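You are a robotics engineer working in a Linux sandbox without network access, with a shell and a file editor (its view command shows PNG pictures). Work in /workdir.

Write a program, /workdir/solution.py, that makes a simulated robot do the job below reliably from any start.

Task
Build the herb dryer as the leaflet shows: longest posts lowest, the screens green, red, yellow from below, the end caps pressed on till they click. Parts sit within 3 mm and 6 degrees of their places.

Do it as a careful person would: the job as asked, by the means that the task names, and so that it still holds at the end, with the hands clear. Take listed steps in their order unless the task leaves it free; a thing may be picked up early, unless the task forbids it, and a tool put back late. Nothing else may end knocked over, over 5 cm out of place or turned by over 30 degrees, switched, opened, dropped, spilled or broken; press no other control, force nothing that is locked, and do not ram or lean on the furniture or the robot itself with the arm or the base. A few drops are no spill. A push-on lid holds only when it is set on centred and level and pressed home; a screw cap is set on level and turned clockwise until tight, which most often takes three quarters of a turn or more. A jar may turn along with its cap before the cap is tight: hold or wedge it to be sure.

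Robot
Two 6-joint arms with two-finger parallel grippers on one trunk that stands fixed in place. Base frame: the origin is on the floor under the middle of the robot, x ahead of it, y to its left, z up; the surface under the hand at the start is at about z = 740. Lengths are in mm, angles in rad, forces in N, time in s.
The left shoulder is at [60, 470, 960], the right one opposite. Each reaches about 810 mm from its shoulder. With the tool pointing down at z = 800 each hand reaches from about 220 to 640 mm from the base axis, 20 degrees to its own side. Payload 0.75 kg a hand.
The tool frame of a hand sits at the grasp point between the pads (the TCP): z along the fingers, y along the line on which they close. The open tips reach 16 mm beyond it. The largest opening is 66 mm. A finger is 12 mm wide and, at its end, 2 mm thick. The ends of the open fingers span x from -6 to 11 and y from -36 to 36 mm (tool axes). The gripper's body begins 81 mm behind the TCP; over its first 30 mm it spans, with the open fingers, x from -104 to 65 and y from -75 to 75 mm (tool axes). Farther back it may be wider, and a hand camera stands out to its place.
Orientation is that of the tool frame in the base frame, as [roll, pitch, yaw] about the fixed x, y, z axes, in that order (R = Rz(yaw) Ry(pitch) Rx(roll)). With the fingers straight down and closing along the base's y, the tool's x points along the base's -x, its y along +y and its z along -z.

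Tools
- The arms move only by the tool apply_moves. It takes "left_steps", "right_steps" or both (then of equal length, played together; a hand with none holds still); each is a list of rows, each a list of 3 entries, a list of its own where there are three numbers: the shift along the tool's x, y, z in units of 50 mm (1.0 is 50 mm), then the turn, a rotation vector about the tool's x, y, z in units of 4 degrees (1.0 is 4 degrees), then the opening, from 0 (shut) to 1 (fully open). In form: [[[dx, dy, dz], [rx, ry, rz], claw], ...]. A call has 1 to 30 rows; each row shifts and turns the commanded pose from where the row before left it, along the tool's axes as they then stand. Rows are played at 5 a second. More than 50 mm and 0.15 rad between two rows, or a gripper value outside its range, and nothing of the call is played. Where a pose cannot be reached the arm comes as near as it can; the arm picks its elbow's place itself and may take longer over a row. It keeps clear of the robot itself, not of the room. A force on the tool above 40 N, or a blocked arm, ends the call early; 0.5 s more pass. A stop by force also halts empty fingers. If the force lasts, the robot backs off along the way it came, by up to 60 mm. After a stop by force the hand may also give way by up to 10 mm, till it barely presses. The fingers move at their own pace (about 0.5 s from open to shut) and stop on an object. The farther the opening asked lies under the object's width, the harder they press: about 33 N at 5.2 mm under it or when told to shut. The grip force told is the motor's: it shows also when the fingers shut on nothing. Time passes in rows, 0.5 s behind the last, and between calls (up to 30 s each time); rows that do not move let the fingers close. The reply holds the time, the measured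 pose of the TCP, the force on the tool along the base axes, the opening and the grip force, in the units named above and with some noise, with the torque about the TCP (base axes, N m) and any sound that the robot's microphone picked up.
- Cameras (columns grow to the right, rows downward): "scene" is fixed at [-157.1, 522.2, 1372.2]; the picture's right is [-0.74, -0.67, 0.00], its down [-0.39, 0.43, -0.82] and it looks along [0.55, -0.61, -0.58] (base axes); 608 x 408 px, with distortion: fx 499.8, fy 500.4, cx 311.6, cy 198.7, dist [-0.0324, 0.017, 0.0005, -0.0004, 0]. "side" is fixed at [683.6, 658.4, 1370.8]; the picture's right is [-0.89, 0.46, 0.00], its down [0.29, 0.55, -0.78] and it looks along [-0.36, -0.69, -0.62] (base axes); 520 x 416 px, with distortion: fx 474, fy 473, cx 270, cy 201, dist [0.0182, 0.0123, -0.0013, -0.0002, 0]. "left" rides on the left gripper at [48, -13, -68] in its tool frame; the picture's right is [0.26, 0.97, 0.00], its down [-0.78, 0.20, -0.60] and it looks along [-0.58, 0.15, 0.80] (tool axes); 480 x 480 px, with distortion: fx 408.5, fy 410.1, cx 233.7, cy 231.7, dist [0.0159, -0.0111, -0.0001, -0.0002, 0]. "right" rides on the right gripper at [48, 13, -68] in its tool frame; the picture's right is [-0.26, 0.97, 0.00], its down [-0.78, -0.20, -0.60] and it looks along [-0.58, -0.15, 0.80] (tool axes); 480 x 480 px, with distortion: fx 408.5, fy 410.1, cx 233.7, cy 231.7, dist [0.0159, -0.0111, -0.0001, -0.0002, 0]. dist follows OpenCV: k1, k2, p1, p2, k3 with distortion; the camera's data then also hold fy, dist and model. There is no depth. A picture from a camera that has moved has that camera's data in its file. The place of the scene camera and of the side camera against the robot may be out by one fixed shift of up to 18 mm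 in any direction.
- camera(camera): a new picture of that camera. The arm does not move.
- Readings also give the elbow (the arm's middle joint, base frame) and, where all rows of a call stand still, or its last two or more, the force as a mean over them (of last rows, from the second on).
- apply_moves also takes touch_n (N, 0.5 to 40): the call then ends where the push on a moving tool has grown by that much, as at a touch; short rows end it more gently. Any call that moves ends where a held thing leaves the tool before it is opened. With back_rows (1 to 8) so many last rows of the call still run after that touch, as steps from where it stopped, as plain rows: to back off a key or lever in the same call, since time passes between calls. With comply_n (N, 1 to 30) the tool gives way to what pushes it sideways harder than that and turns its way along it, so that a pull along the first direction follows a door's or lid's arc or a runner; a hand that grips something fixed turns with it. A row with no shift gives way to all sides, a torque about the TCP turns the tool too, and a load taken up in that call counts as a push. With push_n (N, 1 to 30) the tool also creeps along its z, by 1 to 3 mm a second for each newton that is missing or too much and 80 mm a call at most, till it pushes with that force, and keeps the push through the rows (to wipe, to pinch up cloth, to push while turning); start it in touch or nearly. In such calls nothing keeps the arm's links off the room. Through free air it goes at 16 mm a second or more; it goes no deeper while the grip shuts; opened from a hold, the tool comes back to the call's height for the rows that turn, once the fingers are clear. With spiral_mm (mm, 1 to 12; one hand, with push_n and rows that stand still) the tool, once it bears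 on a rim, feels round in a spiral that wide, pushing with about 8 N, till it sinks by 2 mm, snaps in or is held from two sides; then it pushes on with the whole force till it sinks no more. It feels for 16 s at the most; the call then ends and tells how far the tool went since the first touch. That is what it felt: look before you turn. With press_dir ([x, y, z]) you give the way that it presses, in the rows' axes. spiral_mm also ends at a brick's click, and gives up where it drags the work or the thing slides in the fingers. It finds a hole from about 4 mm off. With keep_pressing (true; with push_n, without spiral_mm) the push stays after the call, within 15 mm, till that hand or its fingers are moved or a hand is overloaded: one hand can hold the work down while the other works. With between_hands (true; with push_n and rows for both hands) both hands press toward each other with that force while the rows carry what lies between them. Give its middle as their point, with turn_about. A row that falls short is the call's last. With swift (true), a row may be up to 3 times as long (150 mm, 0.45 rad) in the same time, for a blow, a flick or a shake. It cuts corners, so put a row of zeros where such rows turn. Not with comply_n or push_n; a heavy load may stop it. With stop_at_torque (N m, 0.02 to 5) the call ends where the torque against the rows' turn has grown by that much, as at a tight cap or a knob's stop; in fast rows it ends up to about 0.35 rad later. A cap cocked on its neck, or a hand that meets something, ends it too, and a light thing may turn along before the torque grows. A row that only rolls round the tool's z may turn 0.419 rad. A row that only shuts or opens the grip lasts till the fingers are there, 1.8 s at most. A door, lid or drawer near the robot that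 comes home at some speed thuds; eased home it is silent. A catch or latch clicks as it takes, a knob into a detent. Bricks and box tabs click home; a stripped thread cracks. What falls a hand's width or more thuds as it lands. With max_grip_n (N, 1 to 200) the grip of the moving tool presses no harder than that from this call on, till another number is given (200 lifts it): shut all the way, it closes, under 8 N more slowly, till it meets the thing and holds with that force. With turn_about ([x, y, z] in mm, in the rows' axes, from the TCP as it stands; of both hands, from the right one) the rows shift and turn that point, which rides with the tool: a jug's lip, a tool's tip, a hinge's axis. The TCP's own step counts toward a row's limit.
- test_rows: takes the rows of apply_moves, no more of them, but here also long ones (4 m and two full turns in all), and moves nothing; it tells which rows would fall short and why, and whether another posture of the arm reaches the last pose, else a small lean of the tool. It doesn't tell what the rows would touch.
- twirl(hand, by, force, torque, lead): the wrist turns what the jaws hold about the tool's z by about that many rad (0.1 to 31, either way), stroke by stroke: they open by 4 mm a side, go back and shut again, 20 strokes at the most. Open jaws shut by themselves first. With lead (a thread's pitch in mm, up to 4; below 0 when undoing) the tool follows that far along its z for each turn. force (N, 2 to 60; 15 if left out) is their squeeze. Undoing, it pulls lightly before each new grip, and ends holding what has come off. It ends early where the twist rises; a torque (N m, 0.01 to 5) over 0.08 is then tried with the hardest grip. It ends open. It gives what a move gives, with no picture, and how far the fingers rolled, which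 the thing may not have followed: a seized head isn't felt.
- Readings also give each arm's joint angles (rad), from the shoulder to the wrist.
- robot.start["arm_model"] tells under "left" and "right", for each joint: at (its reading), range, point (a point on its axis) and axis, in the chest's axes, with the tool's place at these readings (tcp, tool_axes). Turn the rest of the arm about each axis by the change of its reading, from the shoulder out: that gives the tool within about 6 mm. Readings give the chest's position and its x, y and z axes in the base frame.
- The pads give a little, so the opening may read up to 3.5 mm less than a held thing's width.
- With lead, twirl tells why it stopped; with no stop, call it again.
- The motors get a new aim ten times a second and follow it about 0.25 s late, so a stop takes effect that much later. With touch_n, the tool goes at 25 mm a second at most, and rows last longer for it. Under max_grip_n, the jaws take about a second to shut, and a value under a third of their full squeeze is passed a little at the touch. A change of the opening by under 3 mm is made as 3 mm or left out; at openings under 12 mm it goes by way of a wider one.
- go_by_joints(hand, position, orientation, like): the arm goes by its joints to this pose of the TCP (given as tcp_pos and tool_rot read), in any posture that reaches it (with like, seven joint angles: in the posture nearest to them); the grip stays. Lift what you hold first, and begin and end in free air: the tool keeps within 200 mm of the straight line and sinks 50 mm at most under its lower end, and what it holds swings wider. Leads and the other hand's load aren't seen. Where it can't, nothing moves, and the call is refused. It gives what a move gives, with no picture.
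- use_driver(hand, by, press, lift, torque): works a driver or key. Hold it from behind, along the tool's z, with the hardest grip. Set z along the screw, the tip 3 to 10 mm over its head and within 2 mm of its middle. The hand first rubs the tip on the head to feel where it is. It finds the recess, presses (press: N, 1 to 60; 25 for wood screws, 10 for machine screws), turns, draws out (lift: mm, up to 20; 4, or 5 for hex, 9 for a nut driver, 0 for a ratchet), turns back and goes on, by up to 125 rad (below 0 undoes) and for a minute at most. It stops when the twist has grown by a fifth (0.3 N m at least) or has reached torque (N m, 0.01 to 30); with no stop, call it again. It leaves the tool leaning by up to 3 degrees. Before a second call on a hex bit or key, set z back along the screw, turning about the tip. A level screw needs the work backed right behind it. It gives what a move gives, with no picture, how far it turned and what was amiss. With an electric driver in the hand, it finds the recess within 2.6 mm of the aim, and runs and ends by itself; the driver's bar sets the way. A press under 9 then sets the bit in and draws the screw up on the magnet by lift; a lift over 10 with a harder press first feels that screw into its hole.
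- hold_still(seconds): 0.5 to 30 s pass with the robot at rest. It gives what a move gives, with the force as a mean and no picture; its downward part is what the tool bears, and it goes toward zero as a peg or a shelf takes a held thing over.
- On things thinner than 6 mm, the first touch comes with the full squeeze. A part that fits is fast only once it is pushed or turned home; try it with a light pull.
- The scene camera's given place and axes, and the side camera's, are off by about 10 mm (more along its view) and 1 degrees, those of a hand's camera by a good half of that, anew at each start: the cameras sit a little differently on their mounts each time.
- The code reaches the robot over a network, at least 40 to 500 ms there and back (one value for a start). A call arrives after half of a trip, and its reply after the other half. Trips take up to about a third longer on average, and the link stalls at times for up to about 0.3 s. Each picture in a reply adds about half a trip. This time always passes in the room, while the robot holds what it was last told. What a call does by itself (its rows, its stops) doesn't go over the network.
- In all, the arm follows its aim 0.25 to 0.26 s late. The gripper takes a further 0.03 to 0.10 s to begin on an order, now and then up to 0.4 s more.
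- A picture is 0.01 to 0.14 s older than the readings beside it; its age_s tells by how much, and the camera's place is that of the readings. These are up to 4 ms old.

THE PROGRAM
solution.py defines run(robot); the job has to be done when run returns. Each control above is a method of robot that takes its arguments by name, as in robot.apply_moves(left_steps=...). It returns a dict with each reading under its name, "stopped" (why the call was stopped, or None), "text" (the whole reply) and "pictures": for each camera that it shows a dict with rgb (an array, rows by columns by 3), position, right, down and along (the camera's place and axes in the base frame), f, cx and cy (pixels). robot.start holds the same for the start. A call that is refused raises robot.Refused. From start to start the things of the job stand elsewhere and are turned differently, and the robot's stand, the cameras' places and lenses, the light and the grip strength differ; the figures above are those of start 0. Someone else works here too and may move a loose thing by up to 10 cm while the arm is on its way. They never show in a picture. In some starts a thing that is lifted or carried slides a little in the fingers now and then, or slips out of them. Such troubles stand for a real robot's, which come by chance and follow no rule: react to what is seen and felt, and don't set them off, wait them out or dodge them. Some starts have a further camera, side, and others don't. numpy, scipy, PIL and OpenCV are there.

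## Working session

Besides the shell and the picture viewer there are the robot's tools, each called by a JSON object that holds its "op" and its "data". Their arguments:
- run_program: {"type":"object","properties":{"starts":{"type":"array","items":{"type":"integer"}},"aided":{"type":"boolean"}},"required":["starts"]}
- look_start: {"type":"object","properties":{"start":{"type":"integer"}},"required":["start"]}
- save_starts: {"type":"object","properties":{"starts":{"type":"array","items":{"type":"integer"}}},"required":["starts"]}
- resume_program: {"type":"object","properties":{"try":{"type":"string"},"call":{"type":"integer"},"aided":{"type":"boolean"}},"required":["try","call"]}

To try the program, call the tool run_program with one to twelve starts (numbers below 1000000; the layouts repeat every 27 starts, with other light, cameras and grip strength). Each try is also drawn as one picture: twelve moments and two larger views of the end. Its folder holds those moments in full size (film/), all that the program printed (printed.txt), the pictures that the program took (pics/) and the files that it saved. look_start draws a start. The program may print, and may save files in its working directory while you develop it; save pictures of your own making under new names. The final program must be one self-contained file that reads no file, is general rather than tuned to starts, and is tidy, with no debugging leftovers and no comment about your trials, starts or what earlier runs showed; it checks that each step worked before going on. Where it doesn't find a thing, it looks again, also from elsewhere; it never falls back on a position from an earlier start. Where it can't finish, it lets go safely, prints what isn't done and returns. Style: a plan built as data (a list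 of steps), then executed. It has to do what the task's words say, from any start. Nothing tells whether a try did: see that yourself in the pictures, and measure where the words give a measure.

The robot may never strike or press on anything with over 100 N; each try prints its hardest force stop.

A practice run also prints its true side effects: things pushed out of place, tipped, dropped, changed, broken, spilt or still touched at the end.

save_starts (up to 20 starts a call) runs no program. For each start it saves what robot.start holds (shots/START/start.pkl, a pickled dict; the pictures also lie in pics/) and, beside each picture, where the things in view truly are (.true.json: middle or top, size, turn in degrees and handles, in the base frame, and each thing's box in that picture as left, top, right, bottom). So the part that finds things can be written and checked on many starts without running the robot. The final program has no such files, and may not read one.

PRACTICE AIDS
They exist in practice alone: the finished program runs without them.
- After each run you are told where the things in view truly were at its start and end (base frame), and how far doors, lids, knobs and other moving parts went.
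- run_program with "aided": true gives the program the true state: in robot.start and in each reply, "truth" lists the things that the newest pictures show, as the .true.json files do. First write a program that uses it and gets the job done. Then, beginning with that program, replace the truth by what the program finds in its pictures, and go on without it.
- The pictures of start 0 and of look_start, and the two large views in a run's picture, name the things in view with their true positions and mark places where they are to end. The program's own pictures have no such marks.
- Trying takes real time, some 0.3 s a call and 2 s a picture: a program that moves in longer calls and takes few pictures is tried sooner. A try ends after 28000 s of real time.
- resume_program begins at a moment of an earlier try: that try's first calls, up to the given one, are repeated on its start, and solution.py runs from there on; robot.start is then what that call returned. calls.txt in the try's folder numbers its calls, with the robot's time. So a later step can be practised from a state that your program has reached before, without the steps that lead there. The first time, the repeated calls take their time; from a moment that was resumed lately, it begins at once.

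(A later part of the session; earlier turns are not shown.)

```bash
cd /workdir; cat mod/a_geom.py mod/a_shapes.py mod/b_kit.py
```

```text
"""Builds the herb dryer: posts, screens, cover and end caps, stacked as on the leaflet.

The hand cameras first calibrate both arms on the base plate and find the parts. The plan is a
list of steps; for each one a part is chosen, looked at, gripped, measured in the hand, set on its
pins and looked at again. Lengths are in mm, angles in rad; poses are 4 x 4 matrices.
"""
from collections import namedtuple
from itertools import product

import cv2
import numpy as np
from scipy.optimize import least_squares, linear_sum_assignment
from scipy.spatial.transform import Rotation


# ---------------------------------------------------------------- poses

UP = np.array([0.0, 0.0, 1.0])


def unit(v):
    v = np.asarray(v, float)
    return v / (np.linalg.norm(v, axis=-1, keepdims=True) + 1e-12)


def rot(v):
    return Rotation.from_rotvec(np.array(v, float)).as_matrix()


def rotvec(R):
    return Rotation.from_matrix(np.array(R, float)).as_rotvec()


def turn(axis, angle):
    """Rotation(s) about the x, y or z axis (0, 1, 2)."""
    c, s = np.cos(angle), np.sin(angle)
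    i, j = (axis + 1) % 3, (axis + 2) % 3
    R = np.zeros(np.shape(angle) + (3, 3))
    R[..., axis, axis] = 1
    R[..., i, i], R[..., i, j], R[..., j, i], R[..., j, j] = c, -s, s, c
    return R


def frame(R=np.eye(3), p=(0, 0, 0)):
    T = np.zeros(np.broadcast_shapes(np.shape(R)[:-2], np.shape(p)[:-1]) + (4, 4))
    T[..., :3, :3], T[..., :3, 3], T[..., 3, 3] = R, p, 1
    return T


def inv(T):
    R = np.swapaxes(T[..., :3, :3], -1, -2)
    return frame(R, -(R @ T[..., :3, 3:])[..., 0])


def apply(T, points):
    """Points (n, 3) carried by one pose, or by each of many."""
    moved = np.asarray(points, float) @ np.swapaxes(T[..., :3, :3], -1, -2)
    return moved + (T[:3, 3] if T.ndim == 2 else T[..., None, :3, 3])


def shifted(T, by):
    return frame(T[..., :3, :3], T[..., :3, 3] + by)


def nudge(x):
    """The pose of a small motion (turn, shift)."""
    return frame(rot(x[..., :3]), x[..., 3:])


def between(A, B):
    """The small motion (turn, shift) from A to B, in A's axes."""
    D = inv(A) @ B
    return np.concatenate([rotvec(D[..., :3, :3]), D[..., :3, 3]], -1)


def motion(A, B):
    """The small motion (turn, shift) from A to B, along the base axes."""
    return np.concatenate([rotvec(B[..., :3, :3] @ A[:3, :3].T), B[..., :3, 3] - A[:3, 3]], -1)


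def distance(a, b=0):
    return np.linalg.norm(np.asarray(a) - b, axis=-1)


# ---------------------------------------------------------------- kinematics

SIDE = {"left": 1, "right": -1}
SHOULDER = {hand: np.array([60.0, 470 * side, 960]) for hand, side in SIDE.items()}
READING_SIGNS = {"left": np.array([-1, 1, 1, -1, 1, -1]), "right": np.ones(6)}
UPPER_ARM, FOREARM, HAND = np.array([59.55, 0, 300]), 300.0, 199.75
JOINT_LOW = np.array([-3.054, -1.815, 0.035, -3.054, -1.8326, -3.054])
JOINT_HIGH = np.array([3.054, 1.2217, 3.107, 3.054, 2.199, 3.054])
FLANGE = turn(1, np.pi / 2)


def links(hand, q):
    """Elbow, wrist and tool pose for joint angles (..., 6)."""
    waist = turn(2, q[..., 0])
    elbow = SHOULDER[hand] + waist @ turn(1, q[..., 1]) @ UPPER_ARM
    forearm = waist @ turn(1, q[..., 1] + q[..., 2] - np.pi / 2)
    wrist = elbow + FOREARM * forearm[..., 0]
    R = forearm @ turn(0, q[..., 3]) @ turn(1, q[..., 4]) @ turn(0, q[..., 5]) @ FLANGE
    return elbow, wrist, frame(R, wrist + HAND * R[..., 2])


def forward(hand, q):
    return links(hand, q)[2]


def inverse(hand, T, bend=1):
    """Joint angles for tool poses, with the wrist bent one way or the other; NaN out of reach."""
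    w = T[..., :3, 3] - HAND * T[..., :3, 2] - SHOULDER[hand]
    radius, span, upper = np.hypot(w[..., 0], w[..., 1]), distance(w), distance(UPPER_ARM)
    cosine = (upper ** 2 + span ** 2 - FOREARM ** 2) / (2 * upper * span)
    lean = np.arctan2(radius, w[..., 2]) - np.arccos(np.where(np.abs(cosine) < 0.999, cosine, np.nan))
    waist = np.arctan2(w[..., 1], w[..., 0])
    shoulder = lean - np.arctan2(UPPER_ARM[0], UPPER_ARM[2])
    pitch = np.arctan2(upper * np.cos(lean) - w[..., 2], radius - upper * np.sin(lean))
    M = turn(1, -pitch) @ turn(2, -waist) @ T[..., :3, :3] @ FLANGE.T
    return np.stack([waist, shoulder, pitch + np.pi / 2 - shoulder,
                     np.arctan2(bend * M[..., 1, 0], -bend * M[..., 2, 0]),
                     bend * np.arccos(np.clip(M[..., 0, 0], -1, 1)),
                     np.arctan2(bend * M[..., 0, 1], bend * M[..., 0, 2])], -1)


def nearest_inverse(hand, T, near):
    first, second = inverse(hand, T, 1), inverse(hand, T, -1)
    return np.where((distance(first, near) <= distance(second, near))[..., None], first, second)


def joint_margin(q):
    """How far the joints are from their limits; below zero beyond them."""
    return np.nan_to_num(np.minimum(q - JOINT_LOW, JOINT_HIGH - q).min(-1), nan=-1)


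def jacobian(hand, q, held=np.eye(4)):
    """Turn and shift along the base axes, for each joint's motion, of a pose that rides on the tool."""
    T, moved = forward(hand, q) @ held, forward(hand, q + 1e-5 * np.eye(6)) @ held
    return motion(T, moved).T / 1e-5


# ---------------------------------------------------------------- solids and outlines

Outline = namedtuple("Outline", "points tangents")
Solid = namedtuple("Solid", "pose half round")


def box(low, high):
    low, high = np.array(low, float), np.array(high, float)
    return Solid(frame(p=(low + high) / 2), np.abs(high - low) / 2, False)


def cylinder(radius, bottom, top, at=(0, 0, 0)):
    return Solid(frame(p=at + UP * (bottom + top) / 2), np.array([radius, radius, (top - bottom) / 2]), True)


def moved_solids(T, solids):
    return [solid._replace(pose=T @ solid.pose) for solid in solids]


def gap_to(solid, points):
    """Signed distance of points from a solid."""
    p = np.abs(apply(inv(solid.pose), points))
    if solid.round:
        excess = np.stack([np.hypot(p[:, 0], p[:, 1]), p[:, 2]], -1) - solid.half[1:]
    else:
        excess = p - solid.half
    return distance(np.maximum(excess, 0)) + np.minimum(excess.max(-1), 0)


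def top_of(solid):
    return solid.pose[2, 3] + np.abs(solid.pose[2, :3]) @ solid.half


def joined(outlines):
    return Outline(*(np.vstack(column) for column in zip(*outlines)))


def carried(T, outline):
    return Outline(apply(T, outline.points), outline.tangents @ T[:3, :3].T)


def chosen(table, which):
    """Some rows of an outline or of another table."""
    return type(table)(*(column[which] for column in table))


def thinned(outline, count):
    return chosen(outline, np.linspace(0, len(outline.points) - 1, min(count, len(outline.points))).astype(int))


def edge(a, b, step):
    a, b = np.array(a, float), np.array(b, float)
    count = max(int(distance(a, b) / step + 0.5), 1)
    return Outline(a + (np.arange(count)[:, None] + 0.5) / count * (b - a), np.tile(unit(b - a), (count, 1)))


def arc(radius, z, angles, at=(0, 0, 0)):
    c, s = np.cos(angles), np.sin(angles)
    return Outline(np.c_[radius * c, radius * s, z + 0 * c] + at, np.c_[-s, c, 0 * c])


def ring_angles(radius, step):
    count = max(8, int(2 * np.pi * radius / step))
    return (np.arange(count) + 0.5) * 2 * np.pi / count


def rectangle(a, b, z, step):
    corners = [(a, b, z), (-a, b, z), (-a, -b, z), (a, -b, z)]
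    return [edge(p, q, step) for p, q in zip(corners, corners[1:] + corners[:1])]


def block_edges(a, b, bottom, top):
    upright = [edge((s * a, t * b, bottom), (s * a, t * b, top), 3) for s in (1, -1) for t in (1, -1)]
    return rectangle(a, b, top, 3) + rectangle(a, b, bottom, 5) + upright


def turned_outline(profile, eye, step):
    """The silhouette and the sharp rims of a solid of revolution, as seen from `eye`."""
    away, facing = np.hypot(eye[0], eye[1]) + 1e-9, np.arctan2(eye[1], eye[0])
    slopes, parts = np.diff(profile, axis=0), []
    for (r, z), (dr, dz) in zip(profile, slopes):
        cosine = (r + dr / dz * (eye[2] - z)) / away if dz > 0 else 1
        if abs(cosine) < 1:
            for angle in facing + np.arccos(cosine) * np.array([1, -1]):
                out = np.array([np.cos(angle), np.sin(angle), 0])
                parts.append(edge(r * out + z * UP, (r + dr) * out + (z + dz) * UP, step))
    for (r, z), below, above in zip(profile[1:], slopes, slopes[1:]):
        angles = ring_angles(r, step)
        lower, upper = (dz * (away * np.cos(angles) - r) > dr * (eye[2] - z) for dr, dz in (below, above))
        if below[0] * above[1] > below[1] * above[0]:
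            parts.append(arc(r, z, facing + angles[(lower | upper) if below @ above == 0 else (lower != upper)]))
    return joined(parts)


def hidden(eye, points, solids):
    """Which points lie behind one of the solids."""
    behind = np.zeros(len(points), bool)
    for solid in solids:
        T, half = inv(solid.pose), solid.half - 0.3
        start = apply(T, eye)
        ray = apply(T, points) - start + 1e-9
        ends = (np.array([-half, half])[:, None] - start) / ray
        enter, leave = ends.min(0), ends.max(0)
        if solid.round:
            square = (ray[:, :2] ** 2).sum(1)
            middle = -(ray[:, :2] @ start[:2]) / square
            spread = np.sqrt(np.maximum(middle ** 2 - (start[:2] @ start[:2] - half[0] ** 2) / square, 0))
            enter[:, :2], leave[:, :2] = (middle - spread)[:, None], (middle + spread)[:, None]
        behind |= np.maximum(enter.max(1), 0) < np.minimum(leave.min(1), 1)
    return behind


# ---------------------------------------------------------------- the kit and the gripper

TABLE, MAT, SLATS, PLATE_TOP = 740.0, 752.0, 760.0, 772.0
CORNERS = np.array([[46.0, 70, 0], [46, -70, 0], [-46, 70, 0], [-46, -70, 0]])
POST_RADIUS, PIN_RADIUS, BORE_RADIUS, HOLE_RADIUS, CHAMFER, STUD_HEIGHT = 10.0, 4.0, 4.2, 4.5, 1.5, 10.5
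BEVEL = 0.4     # edges are eased, so they show this far inside
HOVER = 5.0     # a press begins this far over the cap

Grasps = namedtuple("Grasps", "pose width opening cost threading")     # threading: the cost of setting it on a pin


def balls(xs, ys, zs, radius):
    return np.array(list(product(xs, ys, zs, [radius])), float)


def gripper_balls(hand):
    """Balls (x, y, z, radius) that cover the shut gripper, and the way each moves as it opens."""
    finger = [balls([-1, 4, 9], [0, 2], [16], 0)]
    for z in (12, 7, 1, -6, -14, -23, -33, -44, -56, -68):
        back = min(16 - z, 66)
        radius = 1 + 0.14 * back
        low, high = -1 - 0.44 * back + radius, 9 + 0.31 * back - radius
        finger.append(balls(np.linspace(low, high, 4), [0.08 * back + radius], [z], radius))
    finger = np.vstack(finger)
    body = np.vstack([balls([-7, 9], np.linspace(-64, 64, 9), [-85], 14),
                      balls([52], [-14 * SIDE[hand]], [-80, -98], 16),
                      balls([30], [-7 * SIDE[hand]], [-98], 16),
                      balls([-96, -76, -56], [-12, 12], [-108, -124], 17),
                      balls([0], [0], [-130, -160, -200], 43)])
    opens = np.repeat([0.5, -0.5, 0], [len(finger), len(finger), len(body)])
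    return np.vstack([finger, finger * [1, -1, 1, 1], body]), opens


def pinch(point, along, tilt, flip, depth):
    """Tool pose that grips `point`, leaning by `tilt` toward `along`, the tips `depth` past it."""
    z = np.sin(tilt) * np.asarray(along, float) - np.cos(tilt) * UP
    y = flip * np.cross(UP, along)
    R = np.stack([np.cross(y, z), y, z], -1)
    return frame(R, point - R @ [3.5, 0, 16 - depth])


def grasp_table(rows):
    return Grasps(*(np.array(column) for column in zip(*rows)))


class Turned:
    """A part that is round about its z axis: a post or a cap. The origin is under its foot."""
    round = True

    def __init__(self, name, colour, profile, seat, pin, squeeze):
        self.name, self.colour, self.seat, self.pin, self.squeeze = name, np.array(colour), seat, pin, squeeze
        self.profile, self.count, self.anchor = np.array(profile, float), 4, seat / 2 * UP
        self.radius, self.height = self.profile.max(0)
        self.core = np.outer(np.linspace(5, seat - 5, 4), UP)
        self.solids = [cylinder(min(r, next_r), z, next_z)
                       for (r, z), (next_r, next_z) in zip(profile, profile[1:]) if next_z > z]
        heights = np.linspace(self.radius - 2, seat - self.radius + 2, 4)
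        ring = np.linspace(0, 2 * np.pi, 8, endpoint=False)
        self.balls = np.vstack([balls([0], [0], heights, self.radius - 2)]
                               + [balls([self.radius * np.cos(a)], [self.radius * np.sin(a)], [0, seat], 0)
                                  for a in ring])
        if self.height > seat + 1:
            self.balls = np.vstack([self.balls, balls([0], [0], np.linspace(seat, self.height - 4, 4), 4)])

    def outline(self, eye):
        step = np.clip(distance(eye) / 90, 1, 2.5)
        whole = turned_outline(self.profile, eye, step)
        bore = [arc(BORE_RADIUS, CHAMFER, ring_angles(BORE_RADIUS, step))] * int(unit(eye)[2] < -0.3)
        return joined([chosen(whole, ~hidden(eye, whole.points, self.solids))] + bore)

    def rests(self, fallen):
        """The turns in which it may rest, and the height of its anchor in each."""
        if not fallen:
            return [(np.eye(3), self.seat / 2)]
        return [(turn(2, yaw) @ turn(1, np.pi / 2), self.radius) for yaw in np.radians(np.arange(0, 360, 12))]

    def grasps(self, lying=False):
        """Ways to hold it, up to a turn about its axis. It threads best held high and steeply, the camera behind."""
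        body, rows = 2 * self.radius, []
        places = [(9, body, 0, 0), (11.5, body, 0.4, 0)]
        if self is not CAP:
            makeshifts = [(6, body), (15, body)] if lying else [(self.height - 9, 2 * PIN_RADIUS)]
            places = ([(self.seat - 11, body, 0, 0), (self.seat - 6, body, 0.5, 0)]
                      + [(*at, 1, np.inf) for at in makeshifts])
        depths = [(6, 0), (3.5, 1.5), (1.5, 4)] if lying else [(10, 0), (6, 0.6), (3.5, 2.5)]
        tilts = np.radians(np.r_[30:111:10, 115:146:5] if lying else np.r_[10:51:10, 55:71:5])
        gaps = [(9, 0), (5.5, 0.6)]
        for (z, width, a, threading), (depth, b), (gap, c), tilt, flip in product(places, depths, gaps, tilts, (1, -1)):
            threading += 5 * max(tilt - 0.5, 0) + 0.5 * (flip < 0) if tilt < 1.3 else np.inf
            rows.append((pinch(z * UP, (1, 0, 0), tilt, flip, depth), width, width + 2 * gap, a + b + c, threading))
        return grasp_table(rows)

    def presses(self):
        """Poses in which the lower corner of the shut fingertips stands just over the middle of its top."""
        over = (self.height + HOVER) * UP
        return grasp_table([(pinch(over + 6 * np.array([np.cos(tilt), 0, np.sin(tilt)]), (1, 0, 0), tilt, 1, 0),
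                             0, 0, 5 * tilt, 0) for tilt in np.radians(np.arange(6, 61, 6))])


class Frame:
    """A screen or the cover. The origin is under its middle, its long sides run along y."""
    round, squeeze = False, 200
    half = np.array([57.0, 81.0])

    def __init__(self, name, colour, seat, pin, handle=False):
        self.name, self.colour, self.seat, self.pin, self.handle = name, np.array(colour), seat, pin, handle
        self.count, self.anchor, self.height = 1, np.array([51, 0, seat]), seat + 18 * handle
        self.core = np.array([(51, 0, seat), (-51, 0, seat), (0, 75, seat), (0, -75, seat)])
        (a, b), signs = self.half, (1, -1)
        self.solids = ([box((s * a, -b, 0), (s * (a - 12), b, seat)) for s in signs]
                       + [box((-a, s * b, 0), (a, s * (b - 12), seat)) for s in signs]
                       + [box((s * a, t * b, 0), (s * (a - 22), t * (b - 22), seat)) for s in signs for t in signs]
                       + [box((-a, -b, 0), (a, b, 1.5))])
        top = seat - BEVEL / 2
        lines = (block_edges(a, b, BEVEL / 2, top)
                 + [arc(HOLE_RADIUS, top, ring_angles(HOLE_RADIUS, 2), c) for c in CORNERS])
        for s, t in product(signs, signs):
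            rim = np.array([(a - 12, 8 * handle), (a - 12, b - 22), (a - 22, b - 22), (a - 22, b - 12), (0, b - 12)])
            rim = np.c_[rim * [s, t], np.full(5, top)]
            lines += [edge(p, q, 3) for p, q in zip(rim, rim[1:])]
        if handle:
            self.solids += [box((-a, -8, 0), (a, 8, seat)), box((-22, -6, seat), (22, 6, self.height))]
            lines += block_edges(22, 6, seat, self.height)
        self.lines = joined(lines)
        r = min(seat / 2, 6)
        self.balls = np.vstack([balls(np.linspace(r - a, a - r, 8), np.linspace(r - b, b - r, 11), [r], r),
                                balls([-a, a], [-b, b], [0, seat], 0)])

    def outline(self, eye):
        return chosen(self.lines, ~hidden(eye, self.lines.points, self.solids))

    def rests(self, fallen):
        """The turns in which it may rest, and the height of its anchor in each."""
        return [(turn(2, yaw), self.seat + (SLATS - MAT) * (not fallen)) for yaw in np.radians(np.arange(-90, 90, 5))]

    def grasps(self, lying=False):
        """Ways to hold it: a screen by a wall, the cover by its handle."""
        x, y = np.eye(3)[:2]
        if self.handle:
            places = [((0, 0, self.seat + 10), x, 12, 0), ((0, 0, self.seat + 10), y, 44, 2)]
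        else:
            places = [(s * 51 * x + t * y + 11 * UP, y, 12, abs(t) / 12) for s in (1, -1) for t in range(-30, 31, 10)]
            places += [(s * 75 * y + t * x + 11 * UP, x, 12, 1 + abs(t) / 10) for s in (1, -1) for t in (-10, 0, 10)]
        rows = []
        for (point, along, width, cost), tilt, flip in product(places, np.radians(np.arange(-65, 66, 5)), (1, -1)):
            T = pinch(np.array(point, float), along, tilt, flip, 8)
            tips = apply(T, [[-1, 0, 16], [9, 0, 16]])[:, 2].min()
            rows.append((shifted(T, (point[2] - 6.5 - tips) * UP), width, width + 18, cost, 0))
        return grasp_table(rows)


class Plate:
    """The base plate with its studs. The origin is in the middle of its top."""
    name, height = "base plate", 0
    half = np.array([64.8, 89.6])
    stud = np.array([(0, 0), (3.8, 0), (3.8, STUD_HEIGHT - CHAMFER), (3.8 - CHAMFER, STUD_HEIGHT), (0, STUD_HEIGHT)])
    solids = ([box((*-half, MAT - PLATE_TOP), (*half, -BEVEL))]
              + [cylinder(3.8, 0, STUD_HEIGHT - CHAMFER, c) for c in CORNERS])
    lines = joined(block_edges(*half, MAT - PLATE_TOP + BEVEL, -BEVEL))

    def outline(self, eye):
        whole = joined([self.lines] + [carried(frame(p=c), turned_outline(self.stud, eye - c, 1.2)) for c in CORNERS])
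        return chosen(whole, ~hidden(eye, whole.points, self.solids))


class Mat:
    """The work mat. The origin is in the middle of its top."""
    name, height = "mat", 0
    half = np.array([170.0, 400])
    solids = [box((*-half, TABLE - MAT), (*half, 0))]

    def outline(self, eye):
        return joined(rectangle(*self.half, 0, 8))


def post(name, colour, body, length):
    profile = [(0, BEVEL), (POST_RADIUS, BEVEL), (POST_RADIUS, body - BEVEL), (PIN_RADIUS, body - BEVEL),
               (PIN_RADIUS, length - CHAMFER), (PIN_RADIUS - CHAMFER, length), (0, length)]
    return Turned(name, colour, profile, seat=body, pin=STUD_HEIGHT, squeeze=14)


# Colours are red, green and blue as multiples of the plate's grey. The next part rests at the height
# `seat`; `pin` is how far a part slides down over the pins that it is set on.
PLATE, MAT_SLAB = Plate(), Mat()
LONG = post("long post", (1.02, 0.64, 0.39), 56, 84)
MEDIUM = post("medium post", (1.6, 1.28, 0.91), 42, 70)
SHORT = post("short post", (0.53, 0.41, 0.35), 28, 65)
CAP = Turned("end cap", (0.55, 0.92, 1.42), [(0, BEVEL), (10.45, BEVEL), (10.45, 13.4), (8.1, 19), (0, 19)],
             seat=19, pin=10, squeeze=200)
GREEN = Frame("green screen", (0.8, 1.5, 0.92), seat=18, pin=28)
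RED = Frame("red screen", (1.75, 0.53, 0.67), seat=18, pin=28)
YELLOW = Frame("yellow screen", (2.35, 1.9, 0.52), seat=18, pin=37)
COVER = Frame("muslin cover", (2.3, 2.25, 2.15), seat=9, pin=19, handle=True)
POSTS = (LONG, MEDIUM, SHORT)
KINDS = (GREEN, RED, YELLOW, COVER, *POSTS, CAP)
```

```bash
cd /workdir; cat mod/c_arm.py mod/d_vision.py
```

```text
# ---------------------------------------------------------------- one arm

FULL_OPENING = 66.0
LAG = np.array([[-2, 7, -3, -3, -1, -3], [3, 50, 13, 3, 6, 3]]) / 1000     # reading less aim: rising, falling
FINE = np.array([0.5, 0.5, 0.7, 2, 1.5, 3]) / 1000                         # joint errors not worth a move
DOUBT = np.array([[1, 2, 3, 2, 3, 3], [1.5, 6, 5, 3, 3.5, 3]]) / 1000      # scatter of a step: onward, reversed
STIFFNESS = np.array([43, 265, 227, 10.4, 37, 10.4]) * 1000                # of the joints, in N mm per rad
SUBSETS = np.array(list(product((0, 1), repeat=6))[1:])


class Trouble(Exception):
    """A step did not go as planned."""


class NoWay(Trouble):
    """The arm cannot get to a posture."""


class Arm:
    """Moves one arm along joint paths, making up for its friction and for the errors of its readings."""

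    def __init__(self, robot, hand):
        self.robot, self.hand, self.other, self.cap = robot, hand, None, None
        self.offsets, self.base = np.zeros(6), np.zeros(3)
        self.lag, self.way = LAG.copy(), np.zeros(6)
        self.opening = FULL_OPENING
        self.note(robot.start)
        self.aim, self.aim_known = self.q, False

    def note(self, reply):
        """Takes the joint angles that agree best with the readings of the joints and of the tool."""
        hand, weights = self.hand, np.array([300, 300, 300, 10, 10, 10])
        reading = frame(Rotation.from_euler("xyz", reply[hand + "_tool_rot"]).as_matrix(), reply[hand + "_tcp_pos"])
        q = np.delete(reply[hand + "_joint angles"], 2) * READING_SIGNS[hand]
        A = np.vstack([weights[:, None] * jacobian(hand, q), 100 * np.eye(6)])
        error = np.r_[weights * motion(forward(hand, q), reading), np.zeros(6)]
        self.q = q + np.linalg.lstsq(A, error, rcond=None)[0]
        self.width, self.force = reply[hand + "_grip_width"], np.array(reply[hand + "_contact_force"])

    def order(self, control, **arguments):
        reply = getattr(self.robot, control)(**arguments)
        self.note(reply)
        self.other.note(reply)
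        heard, short = str(reply.get("heard")), "out of reach" in reply["text"]
        if self.cap and "snap" in heard:
            self.cap.clicked = True
        if reply["stopped"] or short:
            self.aim, self.aim_known = self.q, False
        if reply["stopped"]:
            raise Trouble("the %s arm was stopped: %s" % (self.hand, reply["stopped"]))
        if "thud" in heard:
            raise Trouble("something fell")
        if short:
            raise NoWay("the %s arm fell short" % self.hand)

    def pose(self, q=None):
        """Where the tool truly is at these readings."""
        return shifted(forward(self.hand, (self.q if q is None else q) + self.offsets), self.base)

    def solve(self, T, bend):
        """The readings at which the tool is truly at T."""
        return inverse(self.hand, shifted(T, -self.base), bend) - self.offsets

    def solve_near(self, T, q=None):
        near = (self.q if q is None else q) + self.offsets
        return nearest_inverse(self.hand, shifted(T, -self.base), near) - self.offsets

    def lags(self, q):
        """Reading less aim, rising and falling; the shoulder's grows with the reach."""
        reach = distance(links(self.hand, q)[1][:2], SHOULDER[self.hand][:2]) - 450
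        return self.lag + np.outer([1.5e-5, 1e-4], [0, reach, 0, 0, 0, 0])

    def aims_for(self, path):
        """Aims that lead the joints through the path, and which joints move."""
        at, aim, moved, aims = self.q, self.aim, np.zeros(6, bool), []
        for q in path:
            moves = np.abs(q - at) > FINE
            self.way, moved = np.where(moves, np.sign(q - at), self.way), moved | moves
            lag = np.where(self.way > 0, *self.lags(q))
            if not aims and len(path) > 1:
                aims.append(np.where(moves, at - lag, aim))
            aim, at = np.where(moves, q - lag, aim), np.where(moves, q, at)
            aims.append(aim)
        return list(np.clip(aims, JOINT_LOW + 0.005, JOINT_HIGH - 0.005)), moved

    def learn_lag(self, moved):
        surprise = self.q - self.aim - self.lags(self.q)
        self.lag += 0.5 * np.clip(surprise, -0.02, 0.02) * (moved & (self.way == [[1], [-1]]))

    def play(self, aims, **options):
        """Sends rows that lead through the aims."""
        fine = [self.aim]
        for aim in aims:
            poses = forward(self.hand, np.linspace(fine[-1], aim, 11))
            speeds = 10 * distance(between(poses[:-1], poses[1:]).reshape(-1, 2, 3)) / [0.14, 46]
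            count = int(max(speeds.max(), np.abs(aim - fine[-1]).max() / 0.2)) + 1
            fine += list(np.linspace(fine[-1], aim, count + 1)[1:])
        poses, claw = forward(self.hand, np.array(fine)), float(self.opening / FULL_OPENING)
        rows = [[(step[3:] / 50).tolist(), (np.degrees(step[:3]) / 4).tolist(), claw]
                for step in between(poses[:-1], poses[1:])]
        for first in range(0, len(rows), 30):
            self.aim = fine[min(first + 30, len(rows))]
            self.order("apply_moves", **{self.hand + "_steps": rows[first:first + 30]}, **options)

    def follow(self, path, free=True):
        """Goes through the joint path; in free air it learns the lag from where the joints end."""
        aims, moved = self.aims_for(path)
        self.play(aims)
        if free:
            if distance(self.pose()[:3, 3], self.pose(path[-1])[:3, 3]) > 25 or np.abs(self.q - path[-1]).max() > 0.7:
                self.aim, self.aim_known = self.q, False
                raise Trouble("the %s arm is not where it was sent" % self.hand)
            self.learn_lag(moved)

    def line(self, T, step=20.0):
        """The joint path on which the tool goes straight to T; near the wrist's dead point its turn gives way."""
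        start, weights = self.pose(), np.array([100, 100, 100, 1, 1, 1])
        change = motion(start, T)
        count = int(min(max(distance(change[3:]) / step, distance(change[:3]) / 0.06), 25)) + 1
        path = [self.q]
        for part in np.arange(1, count + 1)[:, None] / count * change:
            goal, q = frame(rot(part[:3]) @ start[:3, :3], start[:3, 3] + part[3:]), path[-1]
            for _ in range(3):
                A = np.vstack([weights[:, None] * jacobian(self.hand, q + self.offsets), 5 * np.eye(6)])
                error = np.r_[weights * motion(self.pose(q), goal), 5 * (path[-1] - q)]
                q = np.clip(q + np.linalg.lstsq(A, error, rcond=None)[0], JOINT_LOW, JOINT_HIGH)
            if distance(weights * motion(self.pose(q), goal)) > 6 or np.abs(q - path[-1]).max() > 0.5:
                raise Trouble("out of reach")
            path.append(q)
        return path[1:]

    def go(self, T, step=20.0, free=True):
        self.follow(self.line(T, step), free)

    def trim(self, held, goal, weights, free=True):
        """A small move of a pose that rides on the tool toward its goal, by the joints that follow best."""
        error = weights * motion(self.pose() @ held, goal)
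        J = weights[:, None] * jacobian(self.hand, self.q + self.offsets, held)
        A = J * SUBSETS[:, None]
        moves = np.linalg.solve(A.transpose(0, 2, 1) @ A + 20 * np.eye(6), (error @ A)[..., None])[..., 0]
        doubt = np.where(np.sign(moves) == self.way, *DOUBT) * SUBSETS * distance(J.T)
        best = np.argmin(((moves @ J.T - error) ** 2 + 0.5 * doubt ** 2).sum(1))
        self.follow([self.q + moves[best]], free)

    def jump(self, q):
        """A short move by the joints. Unlike rows, it sets the aim itself and can cross the wrist's dead point."""
        self.way = np.sign(q - self.q)
        aim = q - np.where(self.way > 0, *self.lags(q))
        T = forward(self.hand, aim)
        try:
            self.order("go_by_joints", hand=self.hand, position=T[:3, 3].tolist(),
                       orientation=Rotation.from_matrix(T[:3, :3]).as_euler("xyz").tolist(),
                       like=np.insert(aim * READING_SIGNS[self.hand], 2, 0).tolist())
        except self.robot.Refused as refusal:
            raise NoWay("the %s arm finds no way: %s" % (self.hand, refusal))
        self.aim, self.aim_known = aim, True

    def swing(self, q, tries=3):
        """Goes straight through joint space in free air, easing in and out."""
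        if not self.aim_known:
            self.jump(self.q + (q - self.q) * 0.3 / max(np.abs(q - self.q).max(), 0.3))
        span = np.abs(q - self.q).max() + 1e-6
        marks = np.unique(np.clip([0.03, 0.09, span - 0.13, span - 0.06, span - 0.02, span], 1e-6, span))
        try:
            self.follow(list(self.q + np.outer(marks / span, q - self.q)))
        except NoWay:
            if tries == 1:
                raise
            self.swing(q, tries - 1)

    def bear_down(self, enough):
        """Pushes straight down ever harder until `enough()`, then eases off. The shoulder drives; the other joints
        get what the push asks of them and are brought back where they give."""
        q, (rising, falling), shoulder = self.q, self.lags(self.q), np.arange(6) == 1
        rest, give = q - (rising + falling) / 2, -jacobian(self.hand, q)[5] / STIFFNESS
        driven = np.where(shoulder, q - rising, rest)
        for force in np.arange(4, 43, 2.5):
            self.play([driven + force * give] * 2)
            driven = driven - (self.q - q) * ~shoulder
            strayed = motion(self.pose(q), self.pose())[3:]
            LOG_('  push', force, strayed, self.force, 1000 * (self.q - q), enough())
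            if enough() or distance(self.force) > 34 or distance(strayed[:2]) > 5 or strayed[2] < -7:
                break
        self.play(list(np.linspace(self.aim, rest, 4)[1:]))

    def grip(self, opening, **options):
        self.opening = opening
        self.play([self.aim] * 2, **options)


# ---------------------------------------------------------------- pictures

Fit = namedtuple("Fit", "pose share seen information")
GAMMA = 2.2
SCATTER = np.vstack([np.zeros(6), np.random.default_rng(0).normal(size=(1000, 6))])


class View:
    """A picture without its distortion, with the camera's pose and the pixels that no finger hides."""

    def __init__(self, picture):
        self.focal = np.array([picture["f"], picture.get("fy", picture["f"])])
        self.centre = np.array([picture["cx"], picture["cy"]])
        self.size = np.array(picture["rgb"].shape[1::-1])
        K = np.array([[self.focal[0], 0, self.centre[0]], [0, self.focal[1], self.centre[1]], [0, 0, 1]])
        lens = np.array(picture.get("dist", np.zeros(5)), float)
        grid = cv2.initUndistortRectifyMap(K, lens, None, K, tuple(self.size.tolist()), cv2.CV_32FC1)
        light = cv2.remap((picture["rgb"].astype(np.float32) / 255) ** GAMMA, *grid, cv2.INTER_CUBIC,
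                          borderMode=cv2.BORDER_REPLICATE)
        self.light = np.maximum(cv2.GaussianBlur(light, (0, 0), 0.7), 0)
        self.image = 255 * self.light ** (1 / GAMMA)
        u, _, vt = np.linalg.svd(np.c_[picture["right"], picture["down"], picture["along"]])
        self.pose = frame(u @ vt, picture["position"])
        self.free = np.ones(light.shape[:2], bool)
        self.fields = {}

    def pixels(self, points):
        """Where points in the camera's axes show."""
        return points[..., :2] / np.maximum(points[..., 2:], 1) * self.focal + self.centre

    def at(self, layer, pixels):
        index = np.clip(np.round(pixels), 0, self.size - 1).astype(int)
        return layer[index[..., 1], index[..., 0]]

    def project(self, points):
        """Where points in the base frame show."""
        return self.pixels(apply(inv(self.pose), points))

    def shows(self, pixels):
        return ((pixels > 3) & (pixels < self.size - 4)).all(-1) & self.at(self.free, pixels)

    def sample(self, pixels):
        flat = pixels.astype(np.float32).reshape(len(pixels), -1, 2)
        found = cv2.remap(self.light, flat, None, cv2.INTER_LINEAR, borderMode=cv2.BORDER_REPLICATE)
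        return found.reshape(pixels.shape[:-1] + (3,))

    def field(self, blur):
        """Edge strength (0 to 1) with twice the edge's direction as its phase, spread over `blur` pixels."""
        if not self.fields:
            smooth = cv2.GaussianBlur(self.image, (0, 0), 0.8)
            gx, gy = (cv2.Sobel(smooth, cv2.CV_32F, dx, 1 - dx) / 8 for dx in (1, 0))
            square = ((gy - 1j * gx) ** 2).sum(2)
            strength = np.sqrt(np.abs(square))
            grain = np.percentile(strength[self.free], 30)
            around = cv2.GaussianBlur(np.minimum(strength, 4 + grain), (0, 0), 4)
            sharp = np.maximum(strength - 0.6 * around - grain, 0)
            self.fields[0] = (square / (strength ** 2 + 1e-6) * sharp / (sharp + 1.5) * self.free).astype(np.complex64)
        if blur not in self.fields:
            pairs = cv2.GaussianBlur(self.fields[0][..., None].view(np.float32), (0, 0), blur)
            self.fields[blur] = pairs.view(np.complex64)[..., 0] * np.hypot(1, blur / 2, dtype=np.float32)
        return self.fields[blur]

    def edges(self, pixels, normals, reach):
        """Offset along each normal to the likeliest edge, and that edge's contrast."""
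        steps = np.arange(-reach - 2, reach + 2.01, 0.5)
        across = pixels[:, None] + steps[:, None] * normals[:, None]
        along = normals[:, None, ::-1] * [-1, 1]
        profile = sum(self.sample(across + k * along) for k in (-1, 0, 1)) / 3
        slope, steps = distance(profile[:, 3:], profile[:, :-3]) / 1.5, (steps[3:] + steps[:-3]) / 2
        peaks = (slope[:, 1:-1] >= slope[:, :-2]) & (slope[:, 1:-1] > slope[:, 2:])
        level = (profile[:, 4:-1] + profile[:, 1:-4]).mean(2) / 2 + 0.004
        contrast = peaks * slope[:, 1:-1] * 255 / GAMMA * level ** (1 / GAMMA - 1)
        merit = np.sqrt(contrast) * np.exp(-0.5 * (steps[1:-1] / (0.8 * reach + 0.5)) ** 2)
        rows, best = np.arange(len(pixels)), merit.argmax(1) + 1
        before, peak, after = (slope[rows, best + k] for k in (-1, 0, 1))
        finer = np.clip(0.5 * (before - after) / np.minimum(before - 2 * peak + after, -1e-9), -0.5, 0.5)
        return steps[best] + 0.5 * finer, contrast[rows, best - 1]

    def match(self, T, outline, blur):
        """For many poses in the camera's axes: the outline's summed edge response and its length in view."""
        field, (width, height) = self.field(blur), self.size
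        K = np.array([[self.focal[0], 0, self.centre[0]], [0, self.focal[1], self.centre[1]], [0, 0, 1]])
        points = np.c_[outline.points, np.ones(len(outline.points))].T.astype(np.float32)
        tangents = outline.tangents.T.astype(np.float32)
        sums, lengths, chunk = np.zeros(len(T)), np.zeros(len(T)), 40000 // points.shape[1] + 1
        for i in range(0, len(T), chunk):
            P = (K @ T[i:i + chunk, :3]).astype(np.float32).transpose(1, 0, 2).reshape(-1, 4)
            x, y, z = (P @ points).reshape(3, -1, points.shape[1])
            dx, dy, dz = (P[:, :3] @ tangents).reshape(3, -1, points.shape[1])
            z = np.maximum(z, 1)
            u, v = x / z, y / z
            way = ((dx - u * dz) + 1j * (dy - v * dz)) / np.float32(self.focal[0])
            inside = (u > 2) & (u < width - 3) & (v > 2) & (v < height - 3)
            index = np.where(inside, (v + 0.5).astype(np.int32) * width + (u + 0.5).astype(np.int32), 0)
            length = np.abs(way) * (inside & self.free.take(index))
            response = (field.take(index) * np.conj(way * way)).real / (np.abs(way) ** 2 + 1e-6)
            sums[i:i + chunk], lengths[i:i + chunk] = (response * length).sum(1), length.sum(1)
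        return sums, lengths

    def align(self, outline_from, T, spread, reaches, start=None):
        """Fits a model's pose in the camera's axes to the edges; it is expected within `spread` of T."""
        prior, expected, T = np.diag(np.asarray(spread, float) ** -2), T, T if start is None else start
        for reach in reaches:
            points, tangents = outline_from(inv(T)[:3, 3])
            seen = apply(T, points)
            pixels = self.pixels(seen)
            way = (self.pixels(seen + 0.01 * tangents @ T[:3, :3].T) - pixels) * 100
            keep = self.shows(pixels) & (seen[:, 2] > 25)
            if keep.sum() < 6:
                return Fit(T, 0.0, 0.0, 0 * prior)
            points, seen, pixels, way = points[keep], seen[keep], pixels[keep], way[keep]
            length = distance(way) * seen[:, 2] / self.focal[0]
            normals = unit(way[:, ::-1] * [1, -1])
            offsets, contrast = self.edges(pixels, normals, reach)
            scaled = normals * self.focal / seen[:, 2:]
            gradient = np.c_[scaled, -(scaled * seen[:, :2]).sum(1) / seen[:, 2]] @ T[:3, :3]
            J, strayed = np.c_[np.cross(points, gradient), gradient], between(expected, T)
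            trust, misses = 2 * np.minimum(length, 1) * np.minimum(contrast / 5, 1) ** 2, offsets
            for _ in range(5):
                weights = trust / (1 + (misses / (0.2 * reach + 0.1)) ** 2)
                information = J.T @ (weights[:, None] * J)
                change = np.linalg.solve(information + prior, J.T @ (weights * offsets) - prior @ strayed)
                misses = offsets - J @ change
            T = T @ nudge(change)
        LOG_(setattr(self, 'last', (pixels, misses, contrast, points)))
        hits = (np.abs(misses) < 1) * np.minimum(contrast / 3, 1)
        return Fit(T, (hits * length).sum() / length.sum(), length.sum(), information)


def merits(sights, changes, blur, enough=None):
    """How well a model matches for each change of its pose. A sight is a view, an outline and its pose in that view."""
    sums, lengths = sum(np.array(view.match(T @ changes, outline, blur)) for view, outline, T in sights)
    return sums / (lengths + (enough or 0.3 * lengths.max() + 1e-6))


def climb(sights, spread, blurs):
    """Searches in ever tighter clouds for the change of a model's pose that matches the edges best."""
    middle, shape = np.zeros(6), np.eye(6)
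    for blur in blurs:
        tries = middle + SCATTER @ shape.T
        elite = tries[np.argsort(0.002 * (tries ** 2).sum(1) - merits(sights, nudge(tries * spread), blur))[:25]]
        middle = elite[0]
        shape = np.linalg.cholesky(0.7 * np.cov(elite.T) + 0.05 * shape @ shape.T)
    return nudge(middle * spread)


def finger_outline(width):
    """The fingers' straight edges, in the tool's axes."""
    parts = []
    for side in (1, -1):
        outer, back, near, far, root = np.array([(8.6, 1.9, 16.06), (13.45, 12.5, -8), (8.6, -0.14, 16.06),
                                                 (-1.25, -0.14, 16.06), (-21.6, 5.6, -40)]) * [1, side, 1]
        lines = joined([edge(outer, back, 1.2), edge(near, far, 1.2), edge(far, root, 1.8)])
        parts.append(carried(frame(p=(0, side * width / 2, 0)), lines))
    return joined(parts)


def mask_fingers(view, mount, width):
    """Marks the pixels that the fingers hide."""
    corners = np.array([(8.6, 1.9, 16), (8.6, -0.1, 16), (-1.3, -0.1, 16), (-1.3, 2, 16), (-33, 9, -70),
                        (13.5, 12.5, -8), (18, 3.5, -20), (17, 20, -22)])
    knuckle = np.array([(18, 4, -22), (17, 19, -22), (24, 4.5, -29), (24, 19, -29), (29, 6, -42), (29, 22, -42),
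                        (24, 7, -58), (-33, 9, -70), (-33, 40, -70)])
    mask = np.zeros(view.free.shape, np.uint8)
    for side, part in product((1, -1), (corners, knuckle)):
        pixels = view.pixels(apply(inv(mount), (part + [0, width / 2, 0]) * [1, side, 1]))
        cv2.fillConvexPoly(mask, cv2.convexHull(np.round(pixels).astype(np.int32)), 1)
    view.free = cv2.dilate(mask, np.ones((9, 9))) == 0
```

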